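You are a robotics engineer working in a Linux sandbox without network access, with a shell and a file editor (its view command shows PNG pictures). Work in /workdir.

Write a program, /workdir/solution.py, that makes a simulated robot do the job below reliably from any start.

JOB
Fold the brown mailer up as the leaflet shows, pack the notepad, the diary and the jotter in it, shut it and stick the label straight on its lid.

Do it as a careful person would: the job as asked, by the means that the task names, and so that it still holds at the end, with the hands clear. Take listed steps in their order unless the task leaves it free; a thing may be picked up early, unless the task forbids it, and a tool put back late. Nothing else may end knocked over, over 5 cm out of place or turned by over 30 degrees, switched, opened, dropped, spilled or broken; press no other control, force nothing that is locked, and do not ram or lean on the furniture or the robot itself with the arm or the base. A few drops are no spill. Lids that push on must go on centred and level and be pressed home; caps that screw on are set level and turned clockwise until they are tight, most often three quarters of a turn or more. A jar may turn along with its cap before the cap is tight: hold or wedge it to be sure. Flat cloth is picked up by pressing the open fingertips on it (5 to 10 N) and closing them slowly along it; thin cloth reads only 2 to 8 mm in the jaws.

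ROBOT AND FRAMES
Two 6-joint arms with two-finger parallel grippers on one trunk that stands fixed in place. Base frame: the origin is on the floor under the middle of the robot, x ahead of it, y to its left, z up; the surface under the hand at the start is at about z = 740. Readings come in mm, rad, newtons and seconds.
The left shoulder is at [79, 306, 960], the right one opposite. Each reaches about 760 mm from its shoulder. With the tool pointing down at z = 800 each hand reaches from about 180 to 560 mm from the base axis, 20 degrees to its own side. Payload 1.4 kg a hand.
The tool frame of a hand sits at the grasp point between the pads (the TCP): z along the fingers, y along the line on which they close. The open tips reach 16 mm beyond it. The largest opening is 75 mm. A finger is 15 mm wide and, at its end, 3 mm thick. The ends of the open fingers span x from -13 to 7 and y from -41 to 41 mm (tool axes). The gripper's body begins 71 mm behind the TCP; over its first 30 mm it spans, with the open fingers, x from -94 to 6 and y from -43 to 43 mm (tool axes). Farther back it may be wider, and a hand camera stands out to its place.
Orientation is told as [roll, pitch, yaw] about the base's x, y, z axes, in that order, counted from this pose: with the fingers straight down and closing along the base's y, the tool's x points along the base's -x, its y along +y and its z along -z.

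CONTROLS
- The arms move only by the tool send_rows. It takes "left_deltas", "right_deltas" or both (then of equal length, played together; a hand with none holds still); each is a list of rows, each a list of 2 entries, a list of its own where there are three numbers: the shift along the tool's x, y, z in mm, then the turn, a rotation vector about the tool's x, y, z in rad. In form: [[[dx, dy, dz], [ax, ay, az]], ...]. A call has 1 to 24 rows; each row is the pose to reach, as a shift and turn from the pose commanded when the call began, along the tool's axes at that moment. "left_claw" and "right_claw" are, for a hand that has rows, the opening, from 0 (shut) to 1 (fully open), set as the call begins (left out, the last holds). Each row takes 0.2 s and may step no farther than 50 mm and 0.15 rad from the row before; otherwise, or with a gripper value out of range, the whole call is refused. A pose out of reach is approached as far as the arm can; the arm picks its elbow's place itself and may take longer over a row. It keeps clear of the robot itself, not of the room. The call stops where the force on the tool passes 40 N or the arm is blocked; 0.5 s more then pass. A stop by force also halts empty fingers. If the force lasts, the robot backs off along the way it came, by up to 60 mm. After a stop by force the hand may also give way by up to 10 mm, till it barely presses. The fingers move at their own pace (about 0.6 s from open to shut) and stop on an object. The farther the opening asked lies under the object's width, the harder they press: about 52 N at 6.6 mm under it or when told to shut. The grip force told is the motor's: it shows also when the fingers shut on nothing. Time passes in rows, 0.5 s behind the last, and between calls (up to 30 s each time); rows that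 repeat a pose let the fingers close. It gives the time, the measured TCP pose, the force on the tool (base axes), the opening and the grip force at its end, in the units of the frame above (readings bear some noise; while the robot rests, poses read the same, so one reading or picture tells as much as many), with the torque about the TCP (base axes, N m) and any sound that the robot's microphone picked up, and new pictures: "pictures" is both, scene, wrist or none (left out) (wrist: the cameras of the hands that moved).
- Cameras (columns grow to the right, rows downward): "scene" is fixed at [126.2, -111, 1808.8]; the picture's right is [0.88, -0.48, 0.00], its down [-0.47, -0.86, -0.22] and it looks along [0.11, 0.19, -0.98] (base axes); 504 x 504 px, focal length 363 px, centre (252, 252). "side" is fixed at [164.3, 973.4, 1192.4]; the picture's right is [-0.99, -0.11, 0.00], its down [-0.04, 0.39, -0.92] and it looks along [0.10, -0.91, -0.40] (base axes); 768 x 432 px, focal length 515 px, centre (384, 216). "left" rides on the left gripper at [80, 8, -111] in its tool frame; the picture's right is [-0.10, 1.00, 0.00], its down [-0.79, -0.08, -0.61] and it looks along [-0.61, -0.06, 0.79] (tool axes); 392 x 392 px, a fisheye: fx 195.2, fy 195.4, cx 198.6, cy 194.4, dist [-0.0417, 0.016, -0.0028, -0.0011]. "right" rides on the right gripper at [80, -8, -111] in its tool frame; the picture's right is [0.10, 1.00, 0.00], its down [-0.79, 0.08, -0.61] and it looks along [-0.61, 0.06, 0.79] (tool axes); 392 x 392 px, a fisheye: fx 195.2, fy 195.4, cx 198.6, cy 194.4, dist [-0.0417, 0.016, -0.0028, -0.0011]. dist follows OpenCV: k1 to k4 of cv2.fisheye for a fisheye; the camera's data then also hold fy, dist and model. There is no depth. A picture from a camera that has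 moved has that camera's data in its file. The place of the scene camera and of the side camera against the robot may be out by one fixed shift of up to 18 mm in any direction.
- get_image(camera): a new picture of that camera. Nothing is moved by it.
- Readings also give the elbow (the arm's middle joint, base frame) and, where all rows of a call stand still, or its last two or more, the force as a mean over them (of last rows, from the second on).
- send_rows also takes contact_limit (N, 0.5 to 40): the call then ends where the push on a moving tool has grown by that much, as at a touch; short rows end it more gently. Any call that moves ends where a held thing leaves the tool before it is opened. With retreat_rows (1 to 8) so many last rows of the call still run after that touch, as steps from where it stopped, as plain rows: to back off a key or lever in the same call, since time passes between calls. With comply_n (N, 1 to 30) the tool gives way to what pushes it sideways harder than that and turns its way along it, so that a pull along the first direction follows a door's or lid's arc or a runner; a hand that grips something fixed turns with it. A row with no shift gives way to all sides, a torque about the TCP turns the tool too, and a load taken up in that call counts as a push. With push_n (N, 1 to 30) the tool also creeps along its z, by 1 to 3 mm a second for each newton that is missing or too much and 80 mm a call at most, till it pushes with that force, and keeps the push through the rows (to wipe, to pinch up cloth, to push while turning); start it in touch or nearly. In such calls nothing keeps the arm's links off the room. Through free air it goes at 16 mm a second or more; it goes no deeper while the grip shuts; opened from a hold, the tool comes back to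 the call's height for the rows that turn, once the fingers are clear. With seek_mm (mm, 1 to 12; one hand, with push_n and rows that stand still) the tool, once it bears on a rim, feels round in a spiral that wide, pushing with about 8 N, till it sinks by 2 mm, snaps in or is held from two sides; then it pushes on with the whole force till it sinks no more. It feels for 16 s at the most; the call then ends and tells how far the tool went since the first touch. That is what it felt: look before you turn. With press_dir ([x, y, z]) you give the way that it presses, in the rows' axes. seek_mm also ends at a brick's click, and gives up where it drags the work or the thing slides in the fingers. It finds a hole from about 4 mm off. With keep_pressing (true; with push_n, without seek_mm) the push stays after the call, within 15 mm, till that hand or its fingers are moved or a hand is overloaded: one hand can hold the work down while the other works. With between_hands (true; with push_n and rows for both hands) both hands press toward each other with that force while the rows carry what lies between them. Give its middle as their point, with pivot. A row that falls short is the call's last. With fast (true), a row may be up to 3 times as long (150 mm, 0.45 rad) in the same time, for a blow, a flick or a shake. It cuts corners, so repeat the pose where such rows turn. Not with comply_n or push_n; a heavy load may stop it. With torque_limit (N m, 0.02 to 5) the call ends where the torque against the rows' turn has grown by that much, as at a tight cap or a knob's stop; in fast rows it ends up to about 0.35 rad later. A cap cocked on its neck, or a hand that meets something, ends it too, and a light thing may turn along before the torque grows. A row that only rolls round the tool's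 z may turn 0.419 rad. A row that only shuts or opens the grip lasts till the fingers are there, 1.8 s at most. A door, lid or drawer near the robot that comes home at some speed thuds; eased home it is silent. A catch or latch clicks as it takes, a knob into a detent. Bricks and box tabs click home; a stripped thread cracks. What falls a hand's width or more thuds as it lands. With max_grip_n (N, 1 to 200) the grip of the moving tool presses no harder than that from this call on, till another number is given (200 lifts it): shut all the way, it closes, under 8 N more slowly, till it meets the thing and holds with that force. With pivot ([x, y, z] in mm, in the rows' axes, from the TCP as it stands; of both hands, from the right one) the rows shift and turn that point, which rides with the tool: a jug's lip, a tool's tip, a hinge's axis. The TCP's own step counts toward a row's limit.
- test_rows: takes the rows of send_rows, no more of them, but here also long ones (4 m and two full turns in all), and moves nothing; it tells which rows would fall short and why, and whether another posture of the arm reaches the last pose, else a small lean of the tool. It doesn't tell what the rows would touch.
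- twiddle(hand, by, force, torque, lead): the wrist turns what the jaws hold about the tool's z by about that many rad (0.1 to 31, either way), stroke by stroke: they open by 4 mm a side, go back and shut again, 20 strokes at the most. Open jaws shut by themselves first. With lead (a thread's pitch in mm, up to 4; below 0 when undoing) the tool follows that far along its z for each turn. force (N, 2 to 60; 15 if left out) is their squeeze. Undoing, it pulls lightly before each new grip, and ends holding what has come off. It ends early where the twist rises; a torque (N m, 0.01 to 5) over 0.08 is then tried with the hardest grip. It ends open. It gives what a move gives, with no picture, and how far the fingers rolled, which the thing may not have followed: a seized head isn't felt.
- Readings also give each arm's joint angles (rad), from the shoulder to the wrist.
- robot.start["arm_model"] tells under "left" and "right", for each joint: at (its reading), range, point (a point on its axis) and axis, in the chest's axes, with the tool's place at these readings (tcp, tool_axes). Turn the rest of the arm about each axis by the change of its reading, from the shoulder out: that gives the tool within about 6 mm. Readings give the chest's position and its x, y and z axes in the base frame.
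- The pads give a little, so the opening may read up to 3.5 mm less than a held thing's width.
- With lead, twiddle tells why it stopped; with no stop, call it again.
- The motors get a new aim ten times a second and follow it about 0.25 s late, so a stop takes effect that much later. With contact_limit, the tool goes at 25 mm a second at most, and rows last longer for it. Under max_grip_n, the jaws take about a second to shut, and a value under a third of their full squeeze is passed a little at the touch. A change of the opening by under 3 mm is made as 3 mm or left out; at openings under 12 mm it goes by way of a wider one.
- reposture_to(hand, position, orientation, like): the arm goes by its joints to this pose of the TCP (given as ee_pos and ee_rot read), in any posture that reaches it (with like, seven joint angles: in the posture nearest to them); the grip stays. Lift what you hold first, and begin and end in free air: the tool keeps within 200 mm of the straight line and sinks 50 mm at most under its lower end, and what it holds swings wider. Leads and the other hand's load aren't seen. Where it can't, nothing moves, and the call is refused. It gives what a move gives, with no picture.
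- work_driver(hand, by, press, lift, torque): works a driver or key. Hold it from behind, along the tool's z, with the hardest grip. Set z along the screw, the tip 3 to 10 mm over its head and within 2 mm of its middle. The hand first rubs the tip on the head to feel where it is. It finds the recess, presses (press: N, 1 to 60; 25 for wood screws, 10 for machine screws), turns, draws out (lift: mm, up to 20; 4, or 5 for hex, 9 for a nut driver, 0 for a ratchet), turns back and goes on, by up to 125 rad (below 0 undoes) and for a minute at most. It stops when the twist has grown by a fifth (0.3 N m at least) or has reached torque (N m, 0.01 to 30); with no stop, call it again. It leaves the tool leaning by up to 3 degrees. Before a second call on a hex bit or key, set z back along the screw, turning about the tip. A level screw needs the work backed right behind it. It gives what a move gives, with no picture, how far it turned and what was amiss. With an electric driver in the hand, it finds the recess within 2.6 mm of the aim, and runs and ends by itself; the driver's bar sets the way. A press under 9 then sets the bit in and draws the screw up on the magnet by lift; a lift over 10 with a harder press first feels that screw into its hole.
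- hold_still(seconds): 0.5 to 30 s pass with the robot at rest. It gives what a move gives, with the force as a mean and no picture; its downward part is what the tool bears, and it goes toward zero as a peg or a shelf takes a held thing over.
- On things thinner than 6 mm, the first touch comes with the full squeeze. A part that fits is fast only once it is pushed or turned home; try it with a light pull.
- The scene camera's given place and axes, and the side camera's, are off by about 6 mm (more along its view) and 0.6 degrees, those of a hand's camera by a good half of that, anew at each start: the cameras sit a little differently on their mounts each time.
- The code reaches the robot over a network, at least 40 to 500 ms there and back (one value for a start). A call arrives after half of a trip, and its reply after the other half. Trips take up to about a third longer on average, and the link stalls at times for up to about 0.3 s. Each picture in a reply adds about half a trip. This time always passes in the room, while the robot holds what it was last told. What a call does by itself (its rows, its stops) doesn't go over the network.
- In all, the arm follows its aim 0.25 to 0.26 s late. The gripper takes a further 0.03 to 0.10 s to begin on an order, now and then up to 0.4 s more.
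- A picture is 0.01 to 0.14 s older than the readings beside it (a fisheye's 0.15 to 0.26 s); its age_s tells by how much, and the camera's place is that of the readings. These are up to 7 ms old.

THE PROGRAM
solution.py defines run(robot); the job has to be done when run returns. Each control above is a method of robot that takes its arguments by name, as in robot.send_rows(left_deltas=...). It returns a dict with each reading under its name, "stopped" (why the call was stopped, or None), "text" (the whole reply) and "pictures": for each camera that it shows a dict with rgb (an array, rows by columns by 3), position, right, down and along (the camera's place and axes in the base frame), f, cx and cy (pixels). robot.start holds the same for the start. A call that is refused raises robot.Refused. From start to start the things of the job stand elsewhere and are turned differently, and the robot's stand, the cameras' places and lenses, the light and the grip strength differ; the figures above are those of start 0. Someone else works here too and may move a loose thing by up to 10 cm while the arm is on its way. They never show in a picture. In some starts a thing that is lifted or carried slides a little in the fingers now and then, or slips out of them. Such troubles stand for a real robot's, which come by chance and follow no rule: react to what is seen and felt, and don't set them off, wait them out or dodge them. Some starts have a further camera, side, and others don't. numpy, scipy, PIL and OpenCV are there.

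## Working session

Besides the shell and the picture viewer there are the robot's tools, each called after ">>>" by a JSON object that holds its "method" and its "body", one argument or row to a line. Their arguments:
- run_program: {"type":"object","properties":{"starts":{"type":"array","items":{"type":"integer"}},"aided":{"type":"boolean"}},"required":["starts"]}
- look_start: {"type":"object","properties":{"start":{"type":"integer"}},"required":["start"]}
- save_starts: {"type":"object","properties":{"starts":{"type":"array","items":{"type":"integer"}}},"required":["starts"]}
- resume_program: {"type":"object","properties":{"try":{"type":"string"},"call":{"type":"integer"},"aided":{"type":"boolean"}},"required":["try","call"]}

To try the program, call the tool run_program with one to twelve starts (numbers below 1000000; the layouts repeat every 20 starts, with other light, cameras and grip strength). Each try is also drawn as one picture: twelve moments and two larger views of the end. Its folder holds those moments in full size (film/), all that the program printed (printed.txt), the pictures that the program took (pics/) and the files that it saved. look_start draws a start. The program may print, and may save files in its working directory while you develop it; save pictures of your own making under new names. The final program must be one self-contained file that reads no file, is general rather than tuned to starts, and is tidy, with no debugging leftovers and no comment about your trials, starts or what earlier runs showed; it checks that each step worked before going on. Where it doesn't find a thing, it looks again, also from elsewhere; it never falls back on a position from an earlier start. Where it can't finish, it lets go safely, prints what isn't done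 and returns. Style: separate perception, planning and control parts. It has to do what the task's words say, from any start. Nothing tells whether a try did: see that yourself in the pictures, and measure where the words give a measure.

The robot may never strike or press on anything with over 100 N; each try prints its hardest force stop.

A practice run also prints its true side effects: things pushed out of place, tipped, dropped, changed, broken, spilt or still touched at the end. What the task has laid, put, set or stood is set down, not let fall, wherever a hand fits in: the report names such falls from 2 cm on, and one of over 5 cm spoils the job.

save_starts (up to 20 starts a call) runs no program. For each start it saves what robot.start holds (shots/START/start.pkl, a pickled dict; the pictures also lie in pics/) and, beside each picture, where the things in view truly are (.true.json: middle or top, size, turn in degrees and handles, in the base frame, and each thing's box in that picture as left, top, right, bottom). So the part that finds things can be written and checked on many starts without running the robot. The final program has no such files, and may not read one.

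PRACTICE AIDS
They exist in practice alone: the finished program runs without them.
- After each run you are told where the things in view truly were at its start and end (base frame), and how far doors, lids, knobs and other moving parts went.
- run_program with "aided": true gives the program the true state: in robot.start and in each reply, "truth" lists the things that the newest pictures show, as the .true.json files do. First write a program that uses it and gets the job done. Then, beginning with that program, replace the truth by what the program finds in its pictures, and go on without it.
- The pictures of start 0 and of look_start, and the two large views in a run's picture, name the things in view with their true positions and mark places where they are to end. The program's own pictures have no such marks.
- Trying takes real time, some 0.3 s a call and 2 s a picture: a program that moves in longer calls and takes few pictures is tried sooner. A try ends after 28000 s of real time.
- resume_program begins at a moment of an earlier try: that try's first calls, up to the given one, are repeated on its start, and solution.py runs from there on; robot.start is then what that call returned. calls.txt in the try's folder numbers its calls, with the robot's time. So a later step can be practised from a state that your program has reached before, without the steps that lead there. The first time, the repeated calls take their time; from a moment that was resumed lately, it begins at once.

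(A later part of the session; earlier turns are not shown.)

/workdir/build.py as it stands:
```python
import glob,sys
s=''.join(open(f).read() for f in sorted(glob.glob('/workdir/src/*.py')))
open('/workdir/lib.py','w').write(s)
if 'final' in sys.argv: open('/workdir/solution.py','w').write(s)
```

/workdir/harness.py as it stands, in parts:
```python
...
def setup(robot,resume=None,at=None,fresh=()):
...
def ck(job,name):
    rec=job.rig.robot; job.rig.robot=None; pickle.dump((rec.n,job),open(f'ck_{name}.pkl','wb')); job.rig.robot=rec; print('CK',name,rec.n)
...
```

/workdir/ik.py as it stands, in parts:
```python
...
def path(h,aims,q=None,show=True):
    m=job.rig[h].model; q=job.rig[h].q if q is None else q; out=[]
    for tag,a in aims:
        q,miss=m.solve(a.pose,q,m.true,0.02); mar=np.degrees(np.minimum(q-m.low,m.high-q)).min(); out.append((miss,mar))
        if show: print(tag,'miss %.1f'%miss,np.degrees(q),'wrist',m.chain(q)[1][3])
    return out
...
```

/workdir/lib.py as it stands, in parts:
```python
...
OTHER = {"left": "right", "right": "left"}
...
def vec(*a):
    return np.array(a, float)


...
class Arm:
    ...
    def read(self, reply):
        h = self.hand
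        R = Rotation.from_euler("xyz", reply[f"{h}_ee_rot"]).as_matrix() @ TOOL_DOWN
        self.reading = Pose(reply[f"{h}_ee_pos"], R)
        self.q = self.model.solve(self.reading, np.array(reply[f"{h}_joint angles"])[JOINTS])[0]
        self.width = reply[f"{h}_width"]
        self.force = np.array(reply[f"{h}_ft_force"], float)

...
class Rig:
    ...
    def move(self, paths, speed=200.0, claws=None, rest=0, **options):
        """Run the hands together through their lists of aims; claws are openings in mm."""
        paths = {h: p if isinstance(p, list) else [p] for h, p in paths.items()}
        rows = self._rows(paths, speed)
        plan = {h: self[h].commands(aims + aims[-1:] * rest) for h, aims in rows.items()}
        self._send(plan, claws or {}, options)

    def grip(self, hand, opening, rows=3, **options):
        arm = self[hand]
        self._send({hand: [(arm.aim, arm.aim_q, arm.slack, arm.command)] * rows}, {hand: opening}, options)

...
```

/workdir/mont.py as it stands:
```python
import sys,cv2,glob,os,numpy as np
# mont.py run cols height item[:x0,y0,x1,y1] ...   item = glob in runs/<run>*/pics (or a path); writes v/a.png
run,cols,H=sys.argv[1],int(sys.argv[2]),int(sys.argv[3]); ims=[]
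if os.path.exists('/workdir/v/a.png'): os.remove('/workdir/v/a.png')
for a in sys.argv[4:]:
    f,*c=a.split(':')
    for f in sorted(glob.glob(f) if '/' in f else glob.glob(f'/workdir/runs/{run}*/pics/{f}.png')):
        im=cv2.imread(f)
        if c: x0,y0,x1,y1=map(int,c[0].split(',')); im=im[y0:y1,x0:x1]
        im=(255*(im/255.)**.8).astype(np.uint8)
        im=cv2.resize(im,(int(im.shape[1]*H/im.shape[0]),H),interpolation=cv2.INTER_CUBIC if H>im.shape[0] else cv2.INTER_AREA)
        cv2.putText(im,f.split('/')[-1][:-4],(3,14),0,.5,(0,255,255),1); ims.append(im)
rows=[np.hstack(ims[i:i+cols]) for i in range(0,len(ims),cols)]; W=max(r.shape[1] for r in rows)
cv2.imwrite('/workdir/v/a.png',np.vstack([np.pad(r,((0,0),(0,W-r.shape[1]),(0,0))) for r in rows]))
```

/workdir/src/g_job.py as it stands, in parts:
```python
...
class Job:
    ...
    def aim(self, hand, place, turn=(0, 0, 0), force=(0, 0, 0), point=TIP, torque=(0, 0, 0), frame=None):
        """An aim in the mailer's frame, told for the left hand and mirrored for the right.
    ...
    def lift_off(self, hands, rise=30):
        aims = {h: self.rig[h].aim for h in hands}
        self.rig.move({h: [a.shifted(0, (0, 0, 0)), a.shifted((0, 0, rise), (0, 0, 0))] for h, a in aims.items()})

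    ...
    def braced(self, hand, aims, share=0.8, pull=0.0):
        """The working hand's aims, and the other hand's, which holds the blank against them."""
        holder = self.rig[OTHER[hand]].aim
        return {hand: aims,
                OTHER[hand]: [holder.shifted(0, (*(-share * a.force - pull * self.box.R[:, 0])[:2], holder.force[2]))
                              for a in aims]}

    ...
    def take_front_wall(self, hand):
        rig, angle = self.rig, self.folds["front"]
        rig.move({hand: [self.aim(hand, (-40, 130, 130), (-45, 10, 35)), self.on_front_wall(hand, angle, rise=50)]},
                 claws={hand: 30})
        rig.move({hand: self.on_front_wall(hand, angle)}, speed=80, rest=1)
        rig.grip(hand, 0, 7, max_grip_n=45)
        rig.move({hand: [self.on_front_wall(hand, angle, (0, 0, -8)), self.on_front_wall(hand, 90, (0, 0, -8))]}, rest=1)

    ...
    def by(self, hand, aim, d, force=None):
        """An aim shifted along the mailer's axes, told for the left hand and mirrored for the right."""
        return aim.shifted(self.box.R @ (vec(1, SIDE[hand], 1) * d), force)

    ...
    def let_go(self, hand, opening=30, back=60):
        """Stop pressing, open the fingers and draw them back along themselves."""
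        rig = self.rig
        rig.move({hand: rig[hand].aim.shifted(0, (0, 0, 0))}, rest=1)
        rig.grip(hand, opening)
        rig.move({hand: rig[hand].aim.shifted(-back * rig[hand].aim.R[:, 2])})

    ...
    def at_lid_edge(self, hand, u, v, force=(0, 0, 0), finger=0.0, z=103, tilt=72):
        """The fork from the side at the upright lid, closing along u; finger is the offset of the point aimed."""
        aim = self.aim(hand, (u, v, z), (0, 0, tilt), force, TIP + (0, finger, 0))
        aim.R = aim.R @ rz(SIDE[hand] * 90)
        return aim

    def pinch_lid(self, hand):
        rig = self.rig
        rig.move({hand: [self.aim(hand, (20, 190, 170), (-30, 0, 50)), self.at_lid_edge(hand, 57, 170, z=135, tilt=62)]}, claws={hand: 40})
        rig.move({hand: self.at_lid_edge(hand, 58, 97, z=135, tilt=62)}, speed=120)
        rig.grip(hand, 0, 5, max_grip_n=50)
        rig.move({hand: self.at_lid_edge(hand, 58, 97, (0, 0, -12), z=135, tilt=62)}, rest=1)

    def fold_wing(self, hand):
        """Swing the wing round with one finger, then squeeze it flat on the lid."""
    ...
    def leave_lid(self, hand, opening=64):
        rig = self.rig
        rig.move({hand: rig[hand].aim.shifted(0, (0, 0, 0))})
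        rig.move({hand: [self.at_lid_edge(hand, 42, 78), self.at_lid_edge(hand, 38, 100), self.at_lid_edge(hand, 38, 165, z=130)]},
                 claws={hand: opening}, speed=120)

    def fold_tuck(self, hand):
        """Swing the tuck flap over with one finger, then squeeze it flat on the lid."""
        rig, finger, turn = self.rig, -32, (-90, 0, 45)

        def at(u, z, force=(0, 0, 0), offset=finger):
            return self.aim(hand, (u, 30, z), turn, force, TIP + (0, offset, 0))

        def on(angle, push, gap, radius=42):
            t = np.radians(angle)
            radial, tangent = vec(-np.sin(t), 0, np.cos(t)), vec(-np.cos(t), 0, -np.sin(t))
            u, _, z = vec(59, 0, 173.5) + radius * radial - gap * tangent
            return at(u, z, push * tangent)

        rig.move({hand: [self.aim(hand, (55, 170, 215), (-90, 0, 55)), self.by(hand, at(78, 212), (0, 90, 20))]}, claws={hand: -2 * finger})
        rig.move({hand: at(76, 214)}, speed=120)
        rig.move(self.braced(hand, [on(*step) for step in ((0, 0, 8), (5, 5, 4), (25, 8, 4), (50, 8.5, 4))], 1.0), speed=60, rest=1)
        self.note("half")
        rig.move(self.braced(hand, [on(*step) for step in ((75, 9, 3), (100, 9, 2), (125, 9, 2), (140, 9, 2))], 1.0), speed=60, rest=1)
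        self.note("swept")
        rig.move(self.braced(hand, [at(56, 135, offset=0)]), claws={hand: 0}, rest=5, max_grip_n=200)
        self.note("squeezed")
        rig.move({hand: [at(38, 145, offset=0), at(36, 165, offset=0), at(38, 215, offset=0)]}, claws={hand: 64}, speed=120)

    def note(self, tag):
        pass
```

```bash
cd /workdir; python3 - <<'E'
s=open('/workdir/src/g_job.py').read()
new='''    def on_top(self, hand, angle, moment=0.0, gap=2.0, down=0.0, radius=92):
        """A fingertip on the lid's outer face at the angle of the lid's crease."""
        t = np.radians(angle)
        radial, tangent = vec(-np.sin(t), 0, np.cos(t)), vec(-np.cos(t), 0, -np.sin(t))
        return self.aim(hand, vec(59, 25, 59.5) + radius * radial - gap * tangent, (-90, 0, 40),
                        moment / radius * (tangent - down * radial))

    def shut_lid(self, hand):
        rig, holder = self.rig, OTHER[hand]
        self.take_front_wall(holder)
        rig.move({hand: [self.aim(hand, (50, 170, 210), (-90, 0, 50)), self.by(hand, self.on_top(hand, 0, gap=25), (0, 70, 40))]},
                 claws={hand: 0})
        rig.move({hand: self.on_top(hand, 0, gap=25)}, speed=120)
        rig.move(self.braced(hand, [self.on_top(hand, *step) for step in (
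            (0, 0, 14), (3, 200, 12), (15, 300, 6, 0.3), (30, 330, 3, 0.5), (45, 350, 2, 0.7))]), speed=80, rest=1)
        self.note("half")
        self.let_go(holder, 25, 50)
        rig.move({holder: self.aim(holder, (-90, 130, 110), (-90, 0, 42))})
        self.note("free")
        for angle in (58, 66, 78):
            rig.move({hand: self.on_top(hand, angle, 370, 2, np.tan(np.radians(90 - angle)))}, speed=50, rest=1)
            self.note("lower")
        rig.move({hand: self.on_top(hand, 90, 1300)}, speed=50, rest=2)
        self.note("shut")
        self.lift_off([hand], 90)

    def note(self, tag):'''
s=s.replace('    def note(self, tag):',new)
open('/workdir/src/g_job.py','w').write(s)
E
python3 build.py
cat > solution.py <<'E'
import sys
sys.path.insert(0,'/workdir')
from harness import *
@guard
def run(robot):
    job,rec=setup(robot,('086','near')); rig=job.rig
    A=job.aim; here=job.here; L,R='left','right'
    job.pinch_lid(R); job.note('held'); job.locate()
    job.fold_tuck(L); job.locate(); ck(job,'tuck')
    job.fold_wing(L); job.leave_lid(R); job.locate()
    job.fold_wing(R); job.leave_lid(L); job.leave_lid(R); job.locate(); ck(job,'wings')
    job.shut_lid(R); job.locate(); ck(job,'shut')
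E
```

```text
(no output)
```

>>> {"method": "resume_program", "body": {
  "try": "runs/086_start15",
  "call": 212,
  "aided": true
}}

```text
start 15: the program ran to its end; ended at 377 s after 29 calls; force stops 0; side effects: order box lid is still touched; order box right dust is still touched; order box left dust is still touched; picture: runs/088_start15/film.png
truly, at the start (base frame, mm): brown mailer middle [322.0, -11.0, 741.0], turned -82.0 degrees; notepad middle [342.0, 322.0, 748.0], turned -13.0 degrees; brown mailer inside top [326.0, -10.0, 743.0], turned -82.0 degrees; diary middle [472.0, 390.0, 748.0], turned 6.0 degrees; jotter middle [472.0, 270.0, 748.0], turned -127.0 degrees; label middle [506.0, -268.0, 815.0], turned -88.0 degrees; brown mailer front wall middle [235.0, -23.0, 741.0], turned to 0.0 degrees (shut 90.0, open 0.0); brown mailer left inner wall middle [295.0, 189.0, 741.0], turned to 0.0 degrees (shut 90.0, open 0.0); brown mailer right front ear middle [254.0, -153.0, 741.0], turned to -0.0 degrees (shut 90.0, open 0.0); brown mailer right outer wall middle [341.0, -147.0, 741.0], turned to 0.0 degrees (shut 90.0, open 0.0); brown mailer left wall top middle [299.0, 157.0, 741.0], turned to 0.0 degrees (shut 90.0, open 0.0); brown mailer left back ear middle [390.0, 131.0, 741.0], turned to 0.0 degrees (shut 90.0, open 0.0); brown mailer left front ear middle [219.0, 107.0, 741.0], turned to -0.0 degrees (shut 90.0, open 0.0); brown mailer back wall middle [410.0, 1.0, 741.0], turned to -0.0 degrees (shut 90.0, open 0.0); brown mailer left outer wall middle [304.0, 125.0, 741.0], turned to 0.0 degrees (shut 90.0, open 0.0); brown mailer right wall top middle [345.0, -179.0, 741.0], turned to 0.0 degrees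 (shut 90.0, open 0.0)
truly, at the end (base frame, mm): brown mailer middle [331.0, -34.0, 742.0], turned -64.0 degrees; notepad middle [335.0, 333.0, 748.0], turned -8.0 degrees; brown mailer inside top [335.0, -32.0, 743.0], turned -64.0 degrees; diary middle [472.0, 390.0, 748.0], turned 6.0 degrees; jotter middle [513.0, 286.0, 748.0], turned -119.0 degrees; label middle [506.0, -268.0, 815.0], turned -88.0 degrees; brown mailer right lid wing middle [422.0, -118.0, 857.0], turned to 27.8 degrees (shut 90.0, open 0.0); brown mailer left lid wing middle [323.0, 93.0, 858.0], turned to 14.6 degrees (shut 90.0, open 0.0); brown mailer left wall top middle [285.0, 60.0, 800.0], turned to 81.5 degrees (shut 90.0, open 0.0); brown mailer left inner wall middle [286.0, 57.0, 772.0], turned to 97.7 degrees (shut 90.0, open 0.0); brown mailer left outer wall middle [283.0, 63.0, 771.0], turned to 89.6 degrees (shut 90.0, open 0.0); brown mailer right wall top middle [378.0, -128.0, 800.0], turned to 83.1 degrees (shut 90.0, open 0.0); brown mailer left front ear middle [255.0, 46.0, 770.0], turned to 89.5 degrees (shut 90.0, open 0.0); brown mailer lid middle [380.0, -10.0, 857.0], turned to 2.2 degrees (shut 90.0, open 0.0); brown mailer back wall middle [383.0, -8.0, 771.0], turned to 91.3 degrees (shut 90.0, open 0.0); brown mailer right inner wall middle [376.0, -125.0, 772.0], turned to 96.2 degrees (shut 90.0, open 0.0)
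truly, parts that move: brown mailer front wall turns from 90 (shut) to 0 (open) degrees: 0 at the start, 0 to 89.4 on the way, 89.4 at the end; brown mailer left inner wall turns from 90 (shut) to 0 (open) degrees: 0 at the start, 0 to 97.7 on the way, 97.7 at the end; brown mailer right front ear turns from 90 (shut) to 0 (open) degrees: -0 at the start, -0 to 89.5 on the way, 89.5 at the end; brown mailer right outer wall turns from 90 (shut) to 0 (open) degrees: 0 at the start, 0 to 89.7 on the way, 89.6 at the end; brown mailer left wall top turns from 90 (shut) to 0 (open) degrees: 0 at the start, 0 to 81.5 on the way, 81.5 at the end; brown mailer left back ear turns from 90 (shut) to 0 (open) degrees: 0 at the start, 0 to 89.5 on the way, 89.5 at the end; brown mailer left front ear turns from 90 (shut) to 0 (open) degrees: -0 at the start, -0 to 89.5 on the way, 89.5 at the end; brown mailer back wall turns from 90 (shut) to 0 (open) degrees: -0 at the start, -0 to 91.3 on the way, 91.3 at the end
```

```bash
cd /workdir; ./lg 088; python3 mont.py 088 7 200 'p*_side:180,30,600,400'
```

```text
resumed at 212 off 0.2
 [216] held l [ 34.4 201.2 168.3] e[-0.2  2.1 -1.7] r1 F[-4.1 -1.1 -1.4] w30 | r [ 57.5 -97.8 133.5] e[-0.5 -0.8 -1.5] r0 F[ 3.2 -1.2 11.4] w2
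  TRUE[217] held [360.1   1.1   0.7] ypr [-2.5  0.   0.1] back=89 Lw=11 Rw=-2 | ~front=89
  TRUE[219] loc [360.1   1.2   0.7] ypr [-2.5  0.   0. ] back=89 Lw=11 Rw=-2 | ~front=89
 [222] half l [ 28.1  33.1 195.8] e[-1.3  3.1 -7.7] r2 F[8.3 0.8 4.8] w64 | r [ 78.  -96.7 132.9] e[11.5 -1.  -2.1] r4 F[-2.7 -1.   7.4] w2
  TRUE[223] half [351.6 -16.1   0.7] ypr [14.6  0.   0.1] back=90 Lw=11 lid=5 Rw=15 tuck=10 | ~front=89
 [224] swept l [ 67.7  42.3 129.1] e[ 37.3  12.3 -13.5] r8 F[-4.7 -0.2  0. ] w64 | r [ 70.6 -94.9 131.7] e[ 4.1  0.7 -3.3] r3 F[ 5.8 -1.6 10.6] w2
  TRUE[225] swept [347.2 -17.9   0.7] ypr [16.8 -0.   0.1] back=91 Lw=11 lid=4 Rw=17 tuck=2 | ~front=90
 [226] squeezed l [ 61.1  31.3 134.4] e[ 5.1  1.3 -0.6] r2 F[ 4.5 -0.9 -0.1] w0 | r [ 73.7 -94.9 132.4] e[ 7.2  0.8 -2.6] r4 F[-0.3  0.2  7.9] w2
  TRUE[227] squeezed [351.2 -13.7   1.1] ypr [13.9  0.   0.4] back=91 Lw=11 lid=4 Rw=14 tuck=2 | ~front=89
  TRUE[230] loc [337.9 -24.3   0.9] ypr [22.1 -0.1  0.2] back=91 front=89 Lw=11 lid=3 Rw=23 tuck=2 | ~Lbe=90
CK tuck 230
 [233] swept l [ 51.7  71.5 107.1] e[14.2 -3.5  4.1] r3 F[0.1 2.9 2.2] w64 | r [  54.3 -101.8  132.2] e[ 3.5 -2.5 -2.8] r2 F[ 1.2 -1.  10.2] w2
  TRUE[234] swept [331.2 -36.2   0.6] ypr [27.8 -0.1  0. ] back=91 Lw=14 lid=3 Rw=30 tuck=1 | ~front=89
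 [235] squeezed l [ 59.1  72.1 103.7] e[3.1 0.1 0.7] r1 F[ 3.8 -0.5 -1.3] w0 | r [  55.5 -102.3  132.4] e[ 4.7 -3.  -2.6] r3 F[ 0.5 -0.   9.4] w2
  TRUE[236] squeezed [334.3 -31.2   0.8] ypr [24.8 -0.   0.2] back=91 Lw=15 lid=3 Rw=26 | ~front=89 tuck=1
EXC Blocked the right hand cannot reach [406. -81. 843.] [('run', 10), ('leave_lid', 1148), ('move', 647), ('commands', 618)]
 [238] at exc l [48.4 88.7 77. ] e[ -7.6  16.7 -26. ] r7 F[0.3 0.6 4. ] w0 | r [  55.6 -100.7  135. ] e[ 4.9 -1.4 -0. ] r3 F[ 3.  -2.8 -0.6] w2
  TRUE[241] exc ([331.0, -34.0, 742.0], 26.0, 0) back=91 Lw=15 lid=2 Rw=28 tuck=1
```

View /workdir/v/a.png

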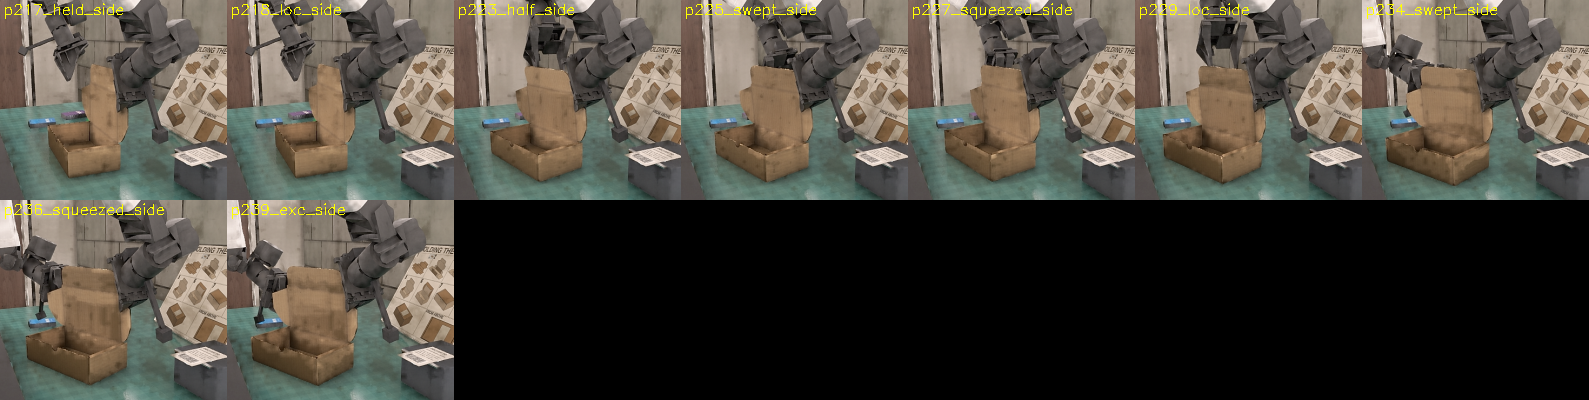

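```bash
cd /workdir; python3 - <<'E'
s=open('/workdir/src/g_job.py').read()
s=s.replace("self.at_lid_edge(hand, 57, 170, z=135, tilt=62)","self.at_lid_edge(hand, 57, 165, z=125, tilt=66)")
s=s.replace("self.at_lid_edge(hand, 58, 97, z=135, tilt=62)}, speed=120)\n        rig.grip(hand, 0, 5, max_grip_n=50)","self.at_lid_edge(hand, 58, 78, z=115, tilt=71)}, speed=120)\n        rig.grip(hand, 0, 5, max_grip_n=200)")
s=s.replace("self.at_lid_edge(hand, 58, 97, (0, 0, -12), z=135, tilt=62)","self.at_lid_edge(hand, 58, 78, (0, 0, -12), z=115, tilt=71)")
s=s.replace("(u, 30, z), turn","(u, -5, z), turn")
s=s.replace("((0, 0, 8), (5, 5, 4), (25, 8, 4), (50, 8.5, 4))","((0, 0, 8), (5, 5, 4), (15, 10, 4), (40, 11, 4))").replace("((75, 9, 3), (100, 9, 2), (125, 9, 2), (140, 9, 2))","((75, 11, 3), (100, 11, 2), (125, 11, 2), (140, 11, 2))")
open('/workdir/src/g_job.py','w').write(s)
E
python3 build.py
cat > solution.py <<'E'
import sys
sys.path.insert(0,'/workdir')
from harness import *
@guard
def run(robot):
    job,rec=setup(robot,('086','near')); rig=job.rig
    A=job.aim; here=job.here; L,R='left','right'
    job.pinch_lid(L); job.note('held'); job.locate()
    job.fold_tuck(R); job.locate(); ck(job,'tuck')
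    assert job.folds['tuck']>60
    job.fold_wing(R); job.leave_lid(L); job.locate()
    job.fold_wing(L); job.leave_lid(R); job.leave_lid(L); job.locate(); ck(job,'wings')
    job.shut_lid(R); job.locate(); ck(job,'shut')
E
```

```text
(no output)
```

>>> {"method": "resume_program", "body": {
  "try": "runs/086_start15",
  "call": 212,
  "aided": true
}}

```text
start 15: the program ran to its end; ended at 366 s after 21 calls; force stops 0; side effects: order box lid is still touched; order box left dust is still touched; picture: runs/089_start15/film.png
truly, at the start (base frame, mm): brown mailer middle [322.0, -11.0, 741.0], turned -82.0 degrees; notepad middle [342.0, 322.0, 748.0], turned -13.0 degrees; brown mailer inside top [326.0, -10.0, 743.0], turned -82.0 degrees; diary middle [472.0, 390.0, 748.0], turned 6.0 degrees; jotter middle [472.0, 270.0, 748.0], turned -127.0 degrees; label middle [506.0, -268.0, 815.0], turned -88.0 degrees; brown mailer front wall middle [235.0, -23.0, 741.0], turned to 0.0 degrees (shut 90.0, open 0.0); brown mailer left inner wall middle [295.0, 189.0, 741.0], turned to 0.0 degrees (shut 90.0, open 0.0); brown mailer right front ear middle [254.0, -153.0, 741.0], turned to -0.0 degrees (shut 90.0, open 0.0); brown mailer right outer wall middle [341.0, -147.0, 741.0], turned to 0.0 degrees (shut 90.0, open 0.0); brown mailer left wall top middle [299.0, 157.0, 741.0], turned to 0.0 degrees (shut 90.0, open 0.0); brown mailer left back ear middle [390.0, 131.0, 741.0], turned to 0.0 degrees (shut 90.0, open 0.0); brown mailer left front ear middle [219.0, 107.0, 741.0], turned to -0.0 degrees (shut 90.0, open 0.0); brown mailer back wall middle [410.0, 1.0, 741.0], turned to -0.0 degrees (shut 90.0, open 0.0); brown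 mailer left outer wall middle [304.0, 125.0, 741.0], turned to 0.0 degrees (shut 90.0, open 0.0); brown mailer right wall top middle [345.0, -179.0, 741.0], turned to 0.0 degrees (shut 90.0, open 0.0)
truly, at the end (base frame, mm): brown mailer middle [369.0, 2.0, 741.0], turned -91.0 degrees; notepad middle [335.0, 333.0, 748.0], turned -8.0 degrees; brown mailer inside top [373.0, 2.0, 743.0], turned -91.0 degrees; diary middle [472.0, 390.0, 748.0], turned 6.0 degrees; jotter middle [513.0, 286.0, 748.0], turned -119.0 degrees; label middle [506.0, -268.0, 815.0], turned -88.0 degrees; brown mailer left lid wing middle [424.0, 119.0, 858.0], turned to 4.3 degrees (shut 90.0, open 0.0); brown mailer tuck flap middle [406.0, 1.0, 935.0], turned to 30.6 degrees (shut 90.0, open 0.0); brown mailer left wall top middle [371.0, 107.0, 800.0], turned to 81.5 degrees (shut 90.0, open 0.0); brown mailer lid middle [424.0, 1.0, 857.0], turned to 1.8 degrees (shut 90.0, open 0.0); brown mailer left inner wall middle [371.0, 103.0, 772.0], turned to 97.7 degrees (shut 90.0, open 0.0); brown mailer left outer wall middle [371.0, 111.0, 771.0], turned to 89.6 degrees (shut 90.0, open 0.0); brown mailer back wall middle [427.0, 1.0, 771.0], turned to 91.3 degrees (shut 90.0, open 0.0); brown mailer right lid wing middle [421.0, -117.0, 858.0], turned to 0.5 degrees (shut 90.0, open 0.0); brown mailer front wall middle [310.0, 3.0, 770.0], turned to 89.4 degrees (shut 90.0, open 0.0); brown mailer right wall top middle [367.0, -103.0, 800.0], turned to 83.1 degrees (shut 90.0, open 0.0)
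truly, parts that move: brown mailer front wall turns from 90 (shut) to 0 (open) degrees: 0 at the start, 0 to 89.4 on the way, 89.4 at the end; brown mailer left inner wall turns from 90 (shut) to 0 (open) degrees: 0 at the start, 0 to 97.7 on the way, 97.7 at the end; brown mailer right front ear turns from 90 (shut) to 0 (open) degrees: -0 at the start, -0 to 89.5 on the way, 89.5 at the end; brown mailer right outer wall turns from 90 (shut) to 0 (open) degrees: 0 at the start, 0 to 89.5 on the way, 89.5 at the end; brown mailer left wall top turns from 90 (shut) to 0 (open) degrees: 0 at the start, 0 to 81.5 on the way, 81.5 at the end; brown mailer left back ear turns from 90 (shut) to 0 (open) degrees: 0 at the start, 0 to 89.5 on the way, 89.5 at the end; brown mailer left front ear turns from 90 (shut) to 0 (open) degrees: -0 at the start, -0 to -0 on the way, -0 at the end; brown mailer back wall turns from 90 (shut) to 0 (open) degrees: -0 at the start, -0 to 91.3 on the way, 91.3 at the end
```

```bash
cd /workdir; ./lg 089; python3 mont.py 089 7 200 'p*_side:180,30,600,400'
```

```text
resumed at 212 off 0.2
 [216] held l [ 58.5  78.5 112.3] e[ 0.5  0.5 -2.7] r1 F[ 2.5  0.7 12. ] w2 | r [ -36.2 -103.3   94. ] e[0.8 1.4 1.3] r0 F[ 0.5 -0.1 -1.8] w30
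  TRUE[217] held [358.9   0.2   0.5] ypr [-0.5  0.1 -0.1] Lw=4 lid=1 | ~back=89 front=89
  TRUE[219] loc [358.9   0.2   0.5] ypr [-0.5  0.1 -0.1] Lw=4 lid=1 | ~back=89 front=89
 [222] half l [ 71.1  79.8 112.7] e[ 6.8  1.7 -2.3] r4 F[-7.7  1.9  7.8] w2 | r [ 24.1   3.7 193.3] e[-11.   -1.3 -14.9] r3 F[8.7 1.4 5.4] w64
  TRUE[223] half [362.3   1.8   2. ] ypr [-3.5  1.3 -0.1] back=90 front=89 Lw=6 lid=7 tuck=65 | ~Lfe=90
 [224] swept l [ 65.4  79.7 110.2] e[ 1.1  1.5 -4.8] r1 F[11.  -1.9 10.2] w2 | r [ 44.5  -3.4 142.6] e[14.  -8.4  0. ] r4 F[-12.8  -2.9   8.6] w64
  TRUE[225] swept [369.8  -1.2   0.6] ypr [2.1 0.  0. ] back=91 Lw=2 tuck=46 | ~front=89
 [226] squeezed l [ 70.2  79.9 112. ] e[ 5.9  1.8 -3. ] r2 F[-0.9  1.2 11.1] w2 | r [ 76.3   5.2 161.8] e[20.3  0.2 26.8] r9 F[ 6.1 -2.2  9.8] w34
  TRUE[227] squeezed [368.7   2.5   0.4] ypr [-1.3 -0.1  0. ] back=91 front=89 Lw=5 lid=2 tuck=14 | ~Lbe=90
  TRUE[230] loc [369.1   2.    0.5] ypr [-1.1 -0.   0. ] back=91 front=89 Lw=4 lid=2 tuck=31 | ~Lbe=90
CK tuck 230
EXC AssertionError  [('run', 10)]
 [230] at exc l [ 59.2  78.5 112. ] e[ 5.8  1.8 -3. ] r3 F[ 0.2 -0.3 10.2] w2 | r [ 29.8   1.7 213.1] e[ 2.  -1.6 -1.9] r1 F[-1.4 -0.5 -3.4] w64
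  TRUE[233] exc ([369.0, 2.0, 741.0], -1.0, 0) back=91 front=89 Lw=4 lid=2 tuck=31
```

View /workdir/v/a.png

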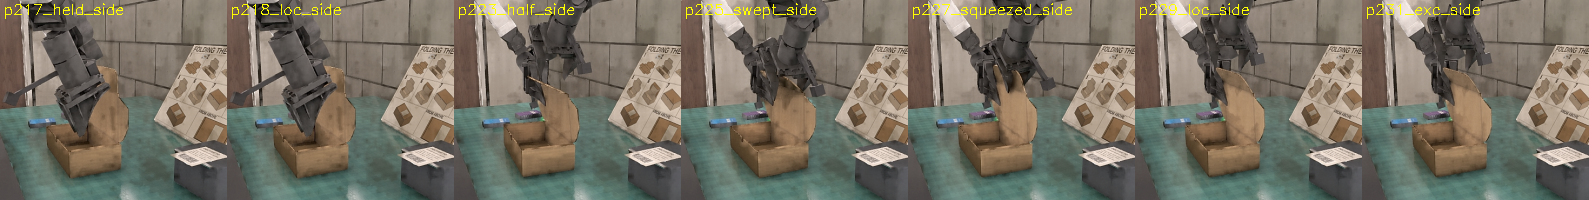

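```bash
cd /workdir; python3 - <<'E'
s=open('/workdir/src/g_job.py').read()
s=s.replace("((0, 0, 8), (5, 5, 4), (15, 10, 4), (40, 11, 4))], 1.0)","((0, 0, 8), (5, 5, 4), (15, 9, 4, 40), (45, 10, 4, 34))], 0.8)").replace("((75, 11, 3), (100, 11, 2), (125, 11, 2), (140, 11, 2))], 1.0), speed=60, rest=1)","((75, 12, 3, 29), (100, 12, 2, 28))], 0.8), speed=60, rest=1)\n        self.note('over')\n        rig.move(self.braced(hand, [at(32, 150, (2, 0, -9)), at(33, 135, (3, 0, -4))], 0.8), speed=60, rest=1)")
s=s.replace("at(56, 135, offset=0)","at(56, 132, offset=0)")
open('/workdir/src/g_job.py','w').write(s)
E
python3 build.py
cat > solution.py <<'E'
import sys
sys.path.insert(0,'/workdir')
from harness import *
@guard
def run(robot):
    job,rec=setup(robot,('089',219)); rig=job.rig
    A=job.aim; here=job.here; L,R='left','right'
    job.fold_tuck(R); job.locate(); ck(job,'tuck')
    assert job.folds['tuck']>60
    job.fold_wing(R); job.leave_lid(L); job.locate()
    job.fold_wing(L); job.leave_lid(R); job.leave_lid(L); job.locate(); ck(job,'wings')
    job.shut_lid(R); job.locate(); ck(job,'shut')
E
```

```text
(no output)
```

>>> {"method": "resume_program", "body": {
  "try": "runs/089_start15",
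  "call": 219,
  "aided": true
}}

```text
start 15: the program ran to its end; ended at 427 s after 61 calls; force stops 0; side effects: none; picture: runs/090_start15/film.png
truly, at the start (base frame, mm): brown mailer middle [322.0, -11.0, 741.0], turned -82.0 degrees; notepad middle [342.0, 322.0, 748.0], turned -13.0 degrees; brown mailer inside top [326.0, -10.0, 743.0], turned -82.0 degrees; diary middle [472.0, 390.0, 748.0], turned 6.0 degrees; jotter middle [472.0, 270.0, 748.0], turned -127.0 degrees; label middle [506.0, -268.0, 815.0], turned -88.0 degrees; brown mailer front wall middle [235.0, -23.0, 741.0], turned to 0.0 degrees (shut 90.0, open 0.0); brown mailer left inner wall middle [295.0, 189.0, 741.0], turned to 0.0 degrees (shut 90.0, open 0.0); brown mailer right front ear middle [254.0, -153.0, 741.0], turned to -0.0 degrees (shut 90.0, open 0.0); brown mailer right outer wall middle [341.0, -147.0, 741.0], turned to 0.0 degrees (shut 90.0, open 0.0); brown mailer left wall top middle [299.0, 157.0, 741.0], turned to 0.0 degrees (shut 90.0, open 0.0); brown mailer left back ear middle [390.0, 131.0, 741.0], turned to 0.0 degrees (shut 90.0, open 0.0); brown mailer left front ear middle [219.0, 107.0, 741.0], turned to -0.0 degrees (shut 90.0, open 0.0); brown mailer back wall middle [410.0, 1.0, 741.0], turned to -0.0 degrees (shut 90.0, open 0.0); brown mailer left outer wall middle [304.0, 125.0, 741.0], turned to 0.0 degrees (shut 90.0, open 0.0); brown mailer right wall top middle [345.0, -179.0, 741.0], turned to 0.0 degrees (shut 90.0, open 0.0)
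truly, at the end (base frame, mm): brown mailer middle [285.0, 108.0, 741.0], turned -119.0 degrees; notepad middle [335.0, 333.0, 748.0], turned -8.0 degrees; brown mailer inside top [289.0, 106.0, 743.0], turned -119.0 degrees; diary middle [472.0, 390.0, 748.0], turned 6.0 degrees; jotter middle [513.0, 286.0, 748.0], turned -119.0 degrees; label middle [506.0, -268.0, 815.0], turned -88.0 degrees; brown mailer right lid wing middle [269.0, 11.0, 856.0], turned to 103.1 degrees (shut 90.0, open 0.0); brown mailer tuck flap middle [307.0, 95.0, 923.0], turned to 62.9 degrees (shut 90.0, open 0.0); brown mailer lid middle [332.0, 81.0, 857.0], turned to 4.4 degrees (shut 90.0, open 0.0); brown mailer front wall middle [234.0, 137.0, 770.0], turned to 90.5 degrees (shut 90.0, open 0.0); brown mailer left lid wing middle [359.0, 173.0, 856.0], turned to 101.4 degrees (shut 90.0, open 0.0); brown mailer left wall top middle [337.0, 199.0, 800.0], turned to 81.6 degrees (shut 90.0, open 0.0); brown mailer left inner wall middle [335.0, 196.0, 772.0], turned to 97.7 degrees (shut 90.0, open 0.0); brown mailer back wall middle [336.0, 79.0, 771.0], turned to 90.5 degrees (shut 90.0, open 0.0); brown mailer right wall top middle [234.0, 16.0, 800.0], turned to 83.1 degrees (shut 90.0, open 0.0); brown mailer left outer wall middle [338.0, 202.0, 771.0], turned to 89.6 degrees (shut 90.0, open 0.0)
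truly, parts that move: brown mailer front wall turns from 90 (shut) to 0 (open) degrees: 0 at the start, 0 to 90.5 on the way, 90.5 at the end; brown mailer left inner wall turns from 90 (shut) to 0 (open) degrees: 0 at the start, 0 to 97.7 on the way, 97.7 at the end; brown mailer right front ear turns from 90 (shut) to 0 (open) degrees: -0 at the start, -0 to 89.5 on the way, 89.5 at the end; brown mailer right outer wall turns from 90 (shut) to 0 (open) degrees: 0 at the start, 0 to 89.6 on the way, 89.6 at the end; brown mailer left wall top turns from 90 (shut) to 0 (open) degrees: 0 at the start, 0 to 81.6 on the way, 81.6 at the end; brown mailer left back ear turns from 90 (shut) to 0 (open) degrees: 0 at the start, 0 to 89.5 on the way, 89.5 at the end; brown mailer left front ear turns from 90 (shut) to 0 (open) degrees: -0 at the start, -0 to -0 on the way, -0 at the end; brown mailer back wall turns from 90 (shut) to 0 (open) degrees: -0 at the start, -0 to 91.3 on the way, 90.5 at the end
```

```bash
cd /workdir; ./lg 090; python3 mont.py 090 7 200 'p*_side:180,30,600,400'
```

```text
resumed at 219 off 0.2
 [222] half l [ 67.7  79.7 112.6] e[ 3.4  1.5 -2.4] r2 F[-2.8  3.5 10.2] w2 | r [ 31.2   4.1 195.3] e[-6.6 -0.9 -5.1] r1 F[ 4.9 -1.1  4. ] w63
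  TRUE[223] half [357.8   0.9   2.9] ypr [-2.1  2.2 -0.1] back=90 front=89 Lw=4 lid=6 tuck=51 | ~Lfe=90
 [224] over l [ 64.3  77.8 112. ] e[ 0.  -0.3 -3. ] r1 F[ 3.  -0.2 10.5] w2 | r [ 18.4 -13.  128.3] e[-12.7 -18.  -42.3] r8 F[-1.   0.8  1.6] w64
  TRUE[225] over [360.   -0.3   0.9] ypr [-1.   0.3 -0. ] back=90 Lw=4 lid=2 tuck=117 | ~front=89
 [226] swept l [ 64.5  77.8 112. ] e[ 0.2 -0.3 -3. ] r1 F[3.5 1.1 9.9] w2 | r [ 24.9  -9.  118. ] e[ -8.1 -14.  -17. ] r5 F[-2.4 -0.5  3.4] w64
  TRUE[227] swept [361.   -0.8   0.9] ypr [-0.4  0.5 -0. ] back=90 Lw=3 lid=2 tuck=126 | ~front=89
 [228] squeezed l [ 65.   79.  112.5] e[ 0.7  0.9 -2.5] r1 F[ 2.7 -0.7 10.9] w2 | r [ 53.   -9.2 113.5] e[ -3.  -14.2 -18.5] r6 F[ 3.2  2.9 -1. ] w33
  TRUE[229] squeezed [359.6  -0.5   0.6] ypr [ 0.3 -0.  -0. ] back=90 Lw=4 lid=-2 tuck=143 | ~front=89
  TRUE[232] loc [359.   -0.4   1.6] ypr [ 0.1  1.1 -0.1] back=90 front=89 Lw=3 tuck=79 | ~Lfe=90
CK tuck 232
 [235] swept l [ 62.3  77.9 112.2] e[-2.8 -0.1 -2.8] r0 F[ 0.5  2.  11.1] w2 | r [ 40.1 -75.3 102.5] e[ 2.5 -0.3 -0.5] r1 F[-4.9 -3.   1.2] w64
  TRUE[236] swept [357.4   0.3   0.6] ypr [-0.8  0.  -0.1] Lw=4 Rw=136 | ~back=90 front=89 tuck=79
 [237] squeezed l [ 62.6  77.8 112.3] e[-2.5 -0.2 -2.7] r0 F[-0.2  0.2  9.6] w2 | r [ 56.4 -71.8 100.3] e[ 0.4  0.2 -2.7] r0 F[ 5.1 -1.7  0.9] w5
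  TRUE[238] squeezed [355.2   0.7   0.6] ypr [-1.8  0.  -0. ] Lw=5 Rw=172 | ~back=90 front=89 tuck=79
  TRUE[243] loc [356.    1.1   0.5] ypr [-2.1 -0.  -0. ] back=90 Lw=9 Rw=172 tuck=79 | ~front=90
 [246] swept l [ 41.5  75.5 104. ] e[4.  0.5 1. ] r1 F[-4.7  2.1  0.6] w64 | r [ 60.4 -71.   98.9] e[-1.3  0.2 -4.1] r1 F[ 0.4 -0.1  5.2] w5
  TRUE[247] swept [355.2   1.8   0.5] ypr [-2.1 -0.1 -0. ] Lw=141 lid=1 Rw=172 | ~back=90 front=90 tuck=79
 [248] squeezed l [ 58.   73.8 100.6] e[ 2.   1.8 -2.4] r1 F[3.6 2.9 0.4] w5 | r [ 60.6 -71.3  98.7] e[-1.1 -0.1 -4.3] r1 F[ 0.  -0.8  5.8] w5
  TRUE[249] squeezed [353.5   1.5   0.6] ypr [-1.4  0.   0. ] Lw=172 Rw=172 | ~back=91 front=90 tuck=79
  TRUE[256] loc [354.1  -3.4   0.4] ypr [-0.5 -0.1  0. ] Lw=102 Rw=103 | ~back=90 front=90 tuck=79
CK wings 256
 [263] half l [-61.6  38.6  29.8] e[-2.6  2.6 -4.2] r1 F[-3.4  1.8  8.8] w2 | r [ 25.9 -28.  138.8] e[30.6 -3.  12.9] r7 F[ 5.9 -1.5  6.6] w0
  TRUE[264] half [344.   -5.3   0.8] ypr [-1.3 -0.4 -0. ] back=91 front=90 Lw=102 lid=19 Rw=103 tuck=69 | ~Lbe=89
 [268] free l [-90.9 131.1 107.8] e[-0.9  1.1 -2.2] r1 F[ 1.1 -1.7  0.3] w26 | r [ -7.4 -34.5 120.4] e[-2.7 -9.5 -5.6] r3 F[-0.6 -0.3  1.7] w0
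  TRUE[269] free [284.8 127.2  36.8] ypr [-30.8   6.   16.2] back=91 front=90 Lw=102 lid=5 Rw=103 tuck=63 | ~Lbe=89
 [270] lower l [-91.4 131.4 107.7] e[-1.4  1.4 -2.3] r1 F[ 2.6 -2.6 -1.2] w26 | r [-26.2 -35.9  99.8] e[ -8.3 -10.9 -10.2] r3 F[1.6 0.  0.9] w0
  TRUE[271] lower [285.1 107.7   0.5] ypr [-29.4   0.1   0. ] back=90 front=90 Lw=101 lid=4 Rw=103 tuck=63 | ~Lbe=89
 [272] lower l [-91.4 131.5 107.7] e[-1.4  1.5 -2.3] r1 F[ 2.  -1.8 -0.2] w26 | r [-33.2 -36.3  85. ] e[ -8.9 -11.3 -13.8] r3 F[1.8 0.2 1.2] w0
  TRUE[273] lower [285.1 107.7   0.4] ypr [-29.4   0.   -0. ] front=90 Lw=101 lid=4 Rw=103 tuck=63 | ~back=90
 [274] lower l [-91.7 131.5 107.8] e[-1.7  1.5 -2.2] r1 F[ 2.3 -1.5 -1. ] w26 | r [-40.1 -35.6  66.2] e[ -9.6 -10.6 -14.4] r3 F[-0.4 -0.4  1.1] w0
  TRUE[275] lower [285.1 107.7   0.4] ypr [-29.4   0.   -0. ] front=90 Lw=101 lid=4 Rw=103 tuck=63 | ~back=90
 [276] shut l [-91.8 131.6 107.7] e[-1.8  1.6 -2.3] r1 F[ 2.  -0.9 -1. ] w26 | r [-65.5 -63.   21. ] e[-32.5 -38.  -40.5] r11 F[0.1 0.  1.7] w0
  TRUE[277] shut [285.1 107.7   0.5] ypr [-29.3   0.   -0. ] front=90 Lw=101 lid=4 Rw=103 tuck=63 | ~back=90
  TRUE[280] loc [285.1 107.7   0.5] ypr [-29.3   0.1   0. ] back=90 front=90 Lw=101 lid=4 Rw=103 tuck=63 | ~Lbe=89
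CK shut 280
```

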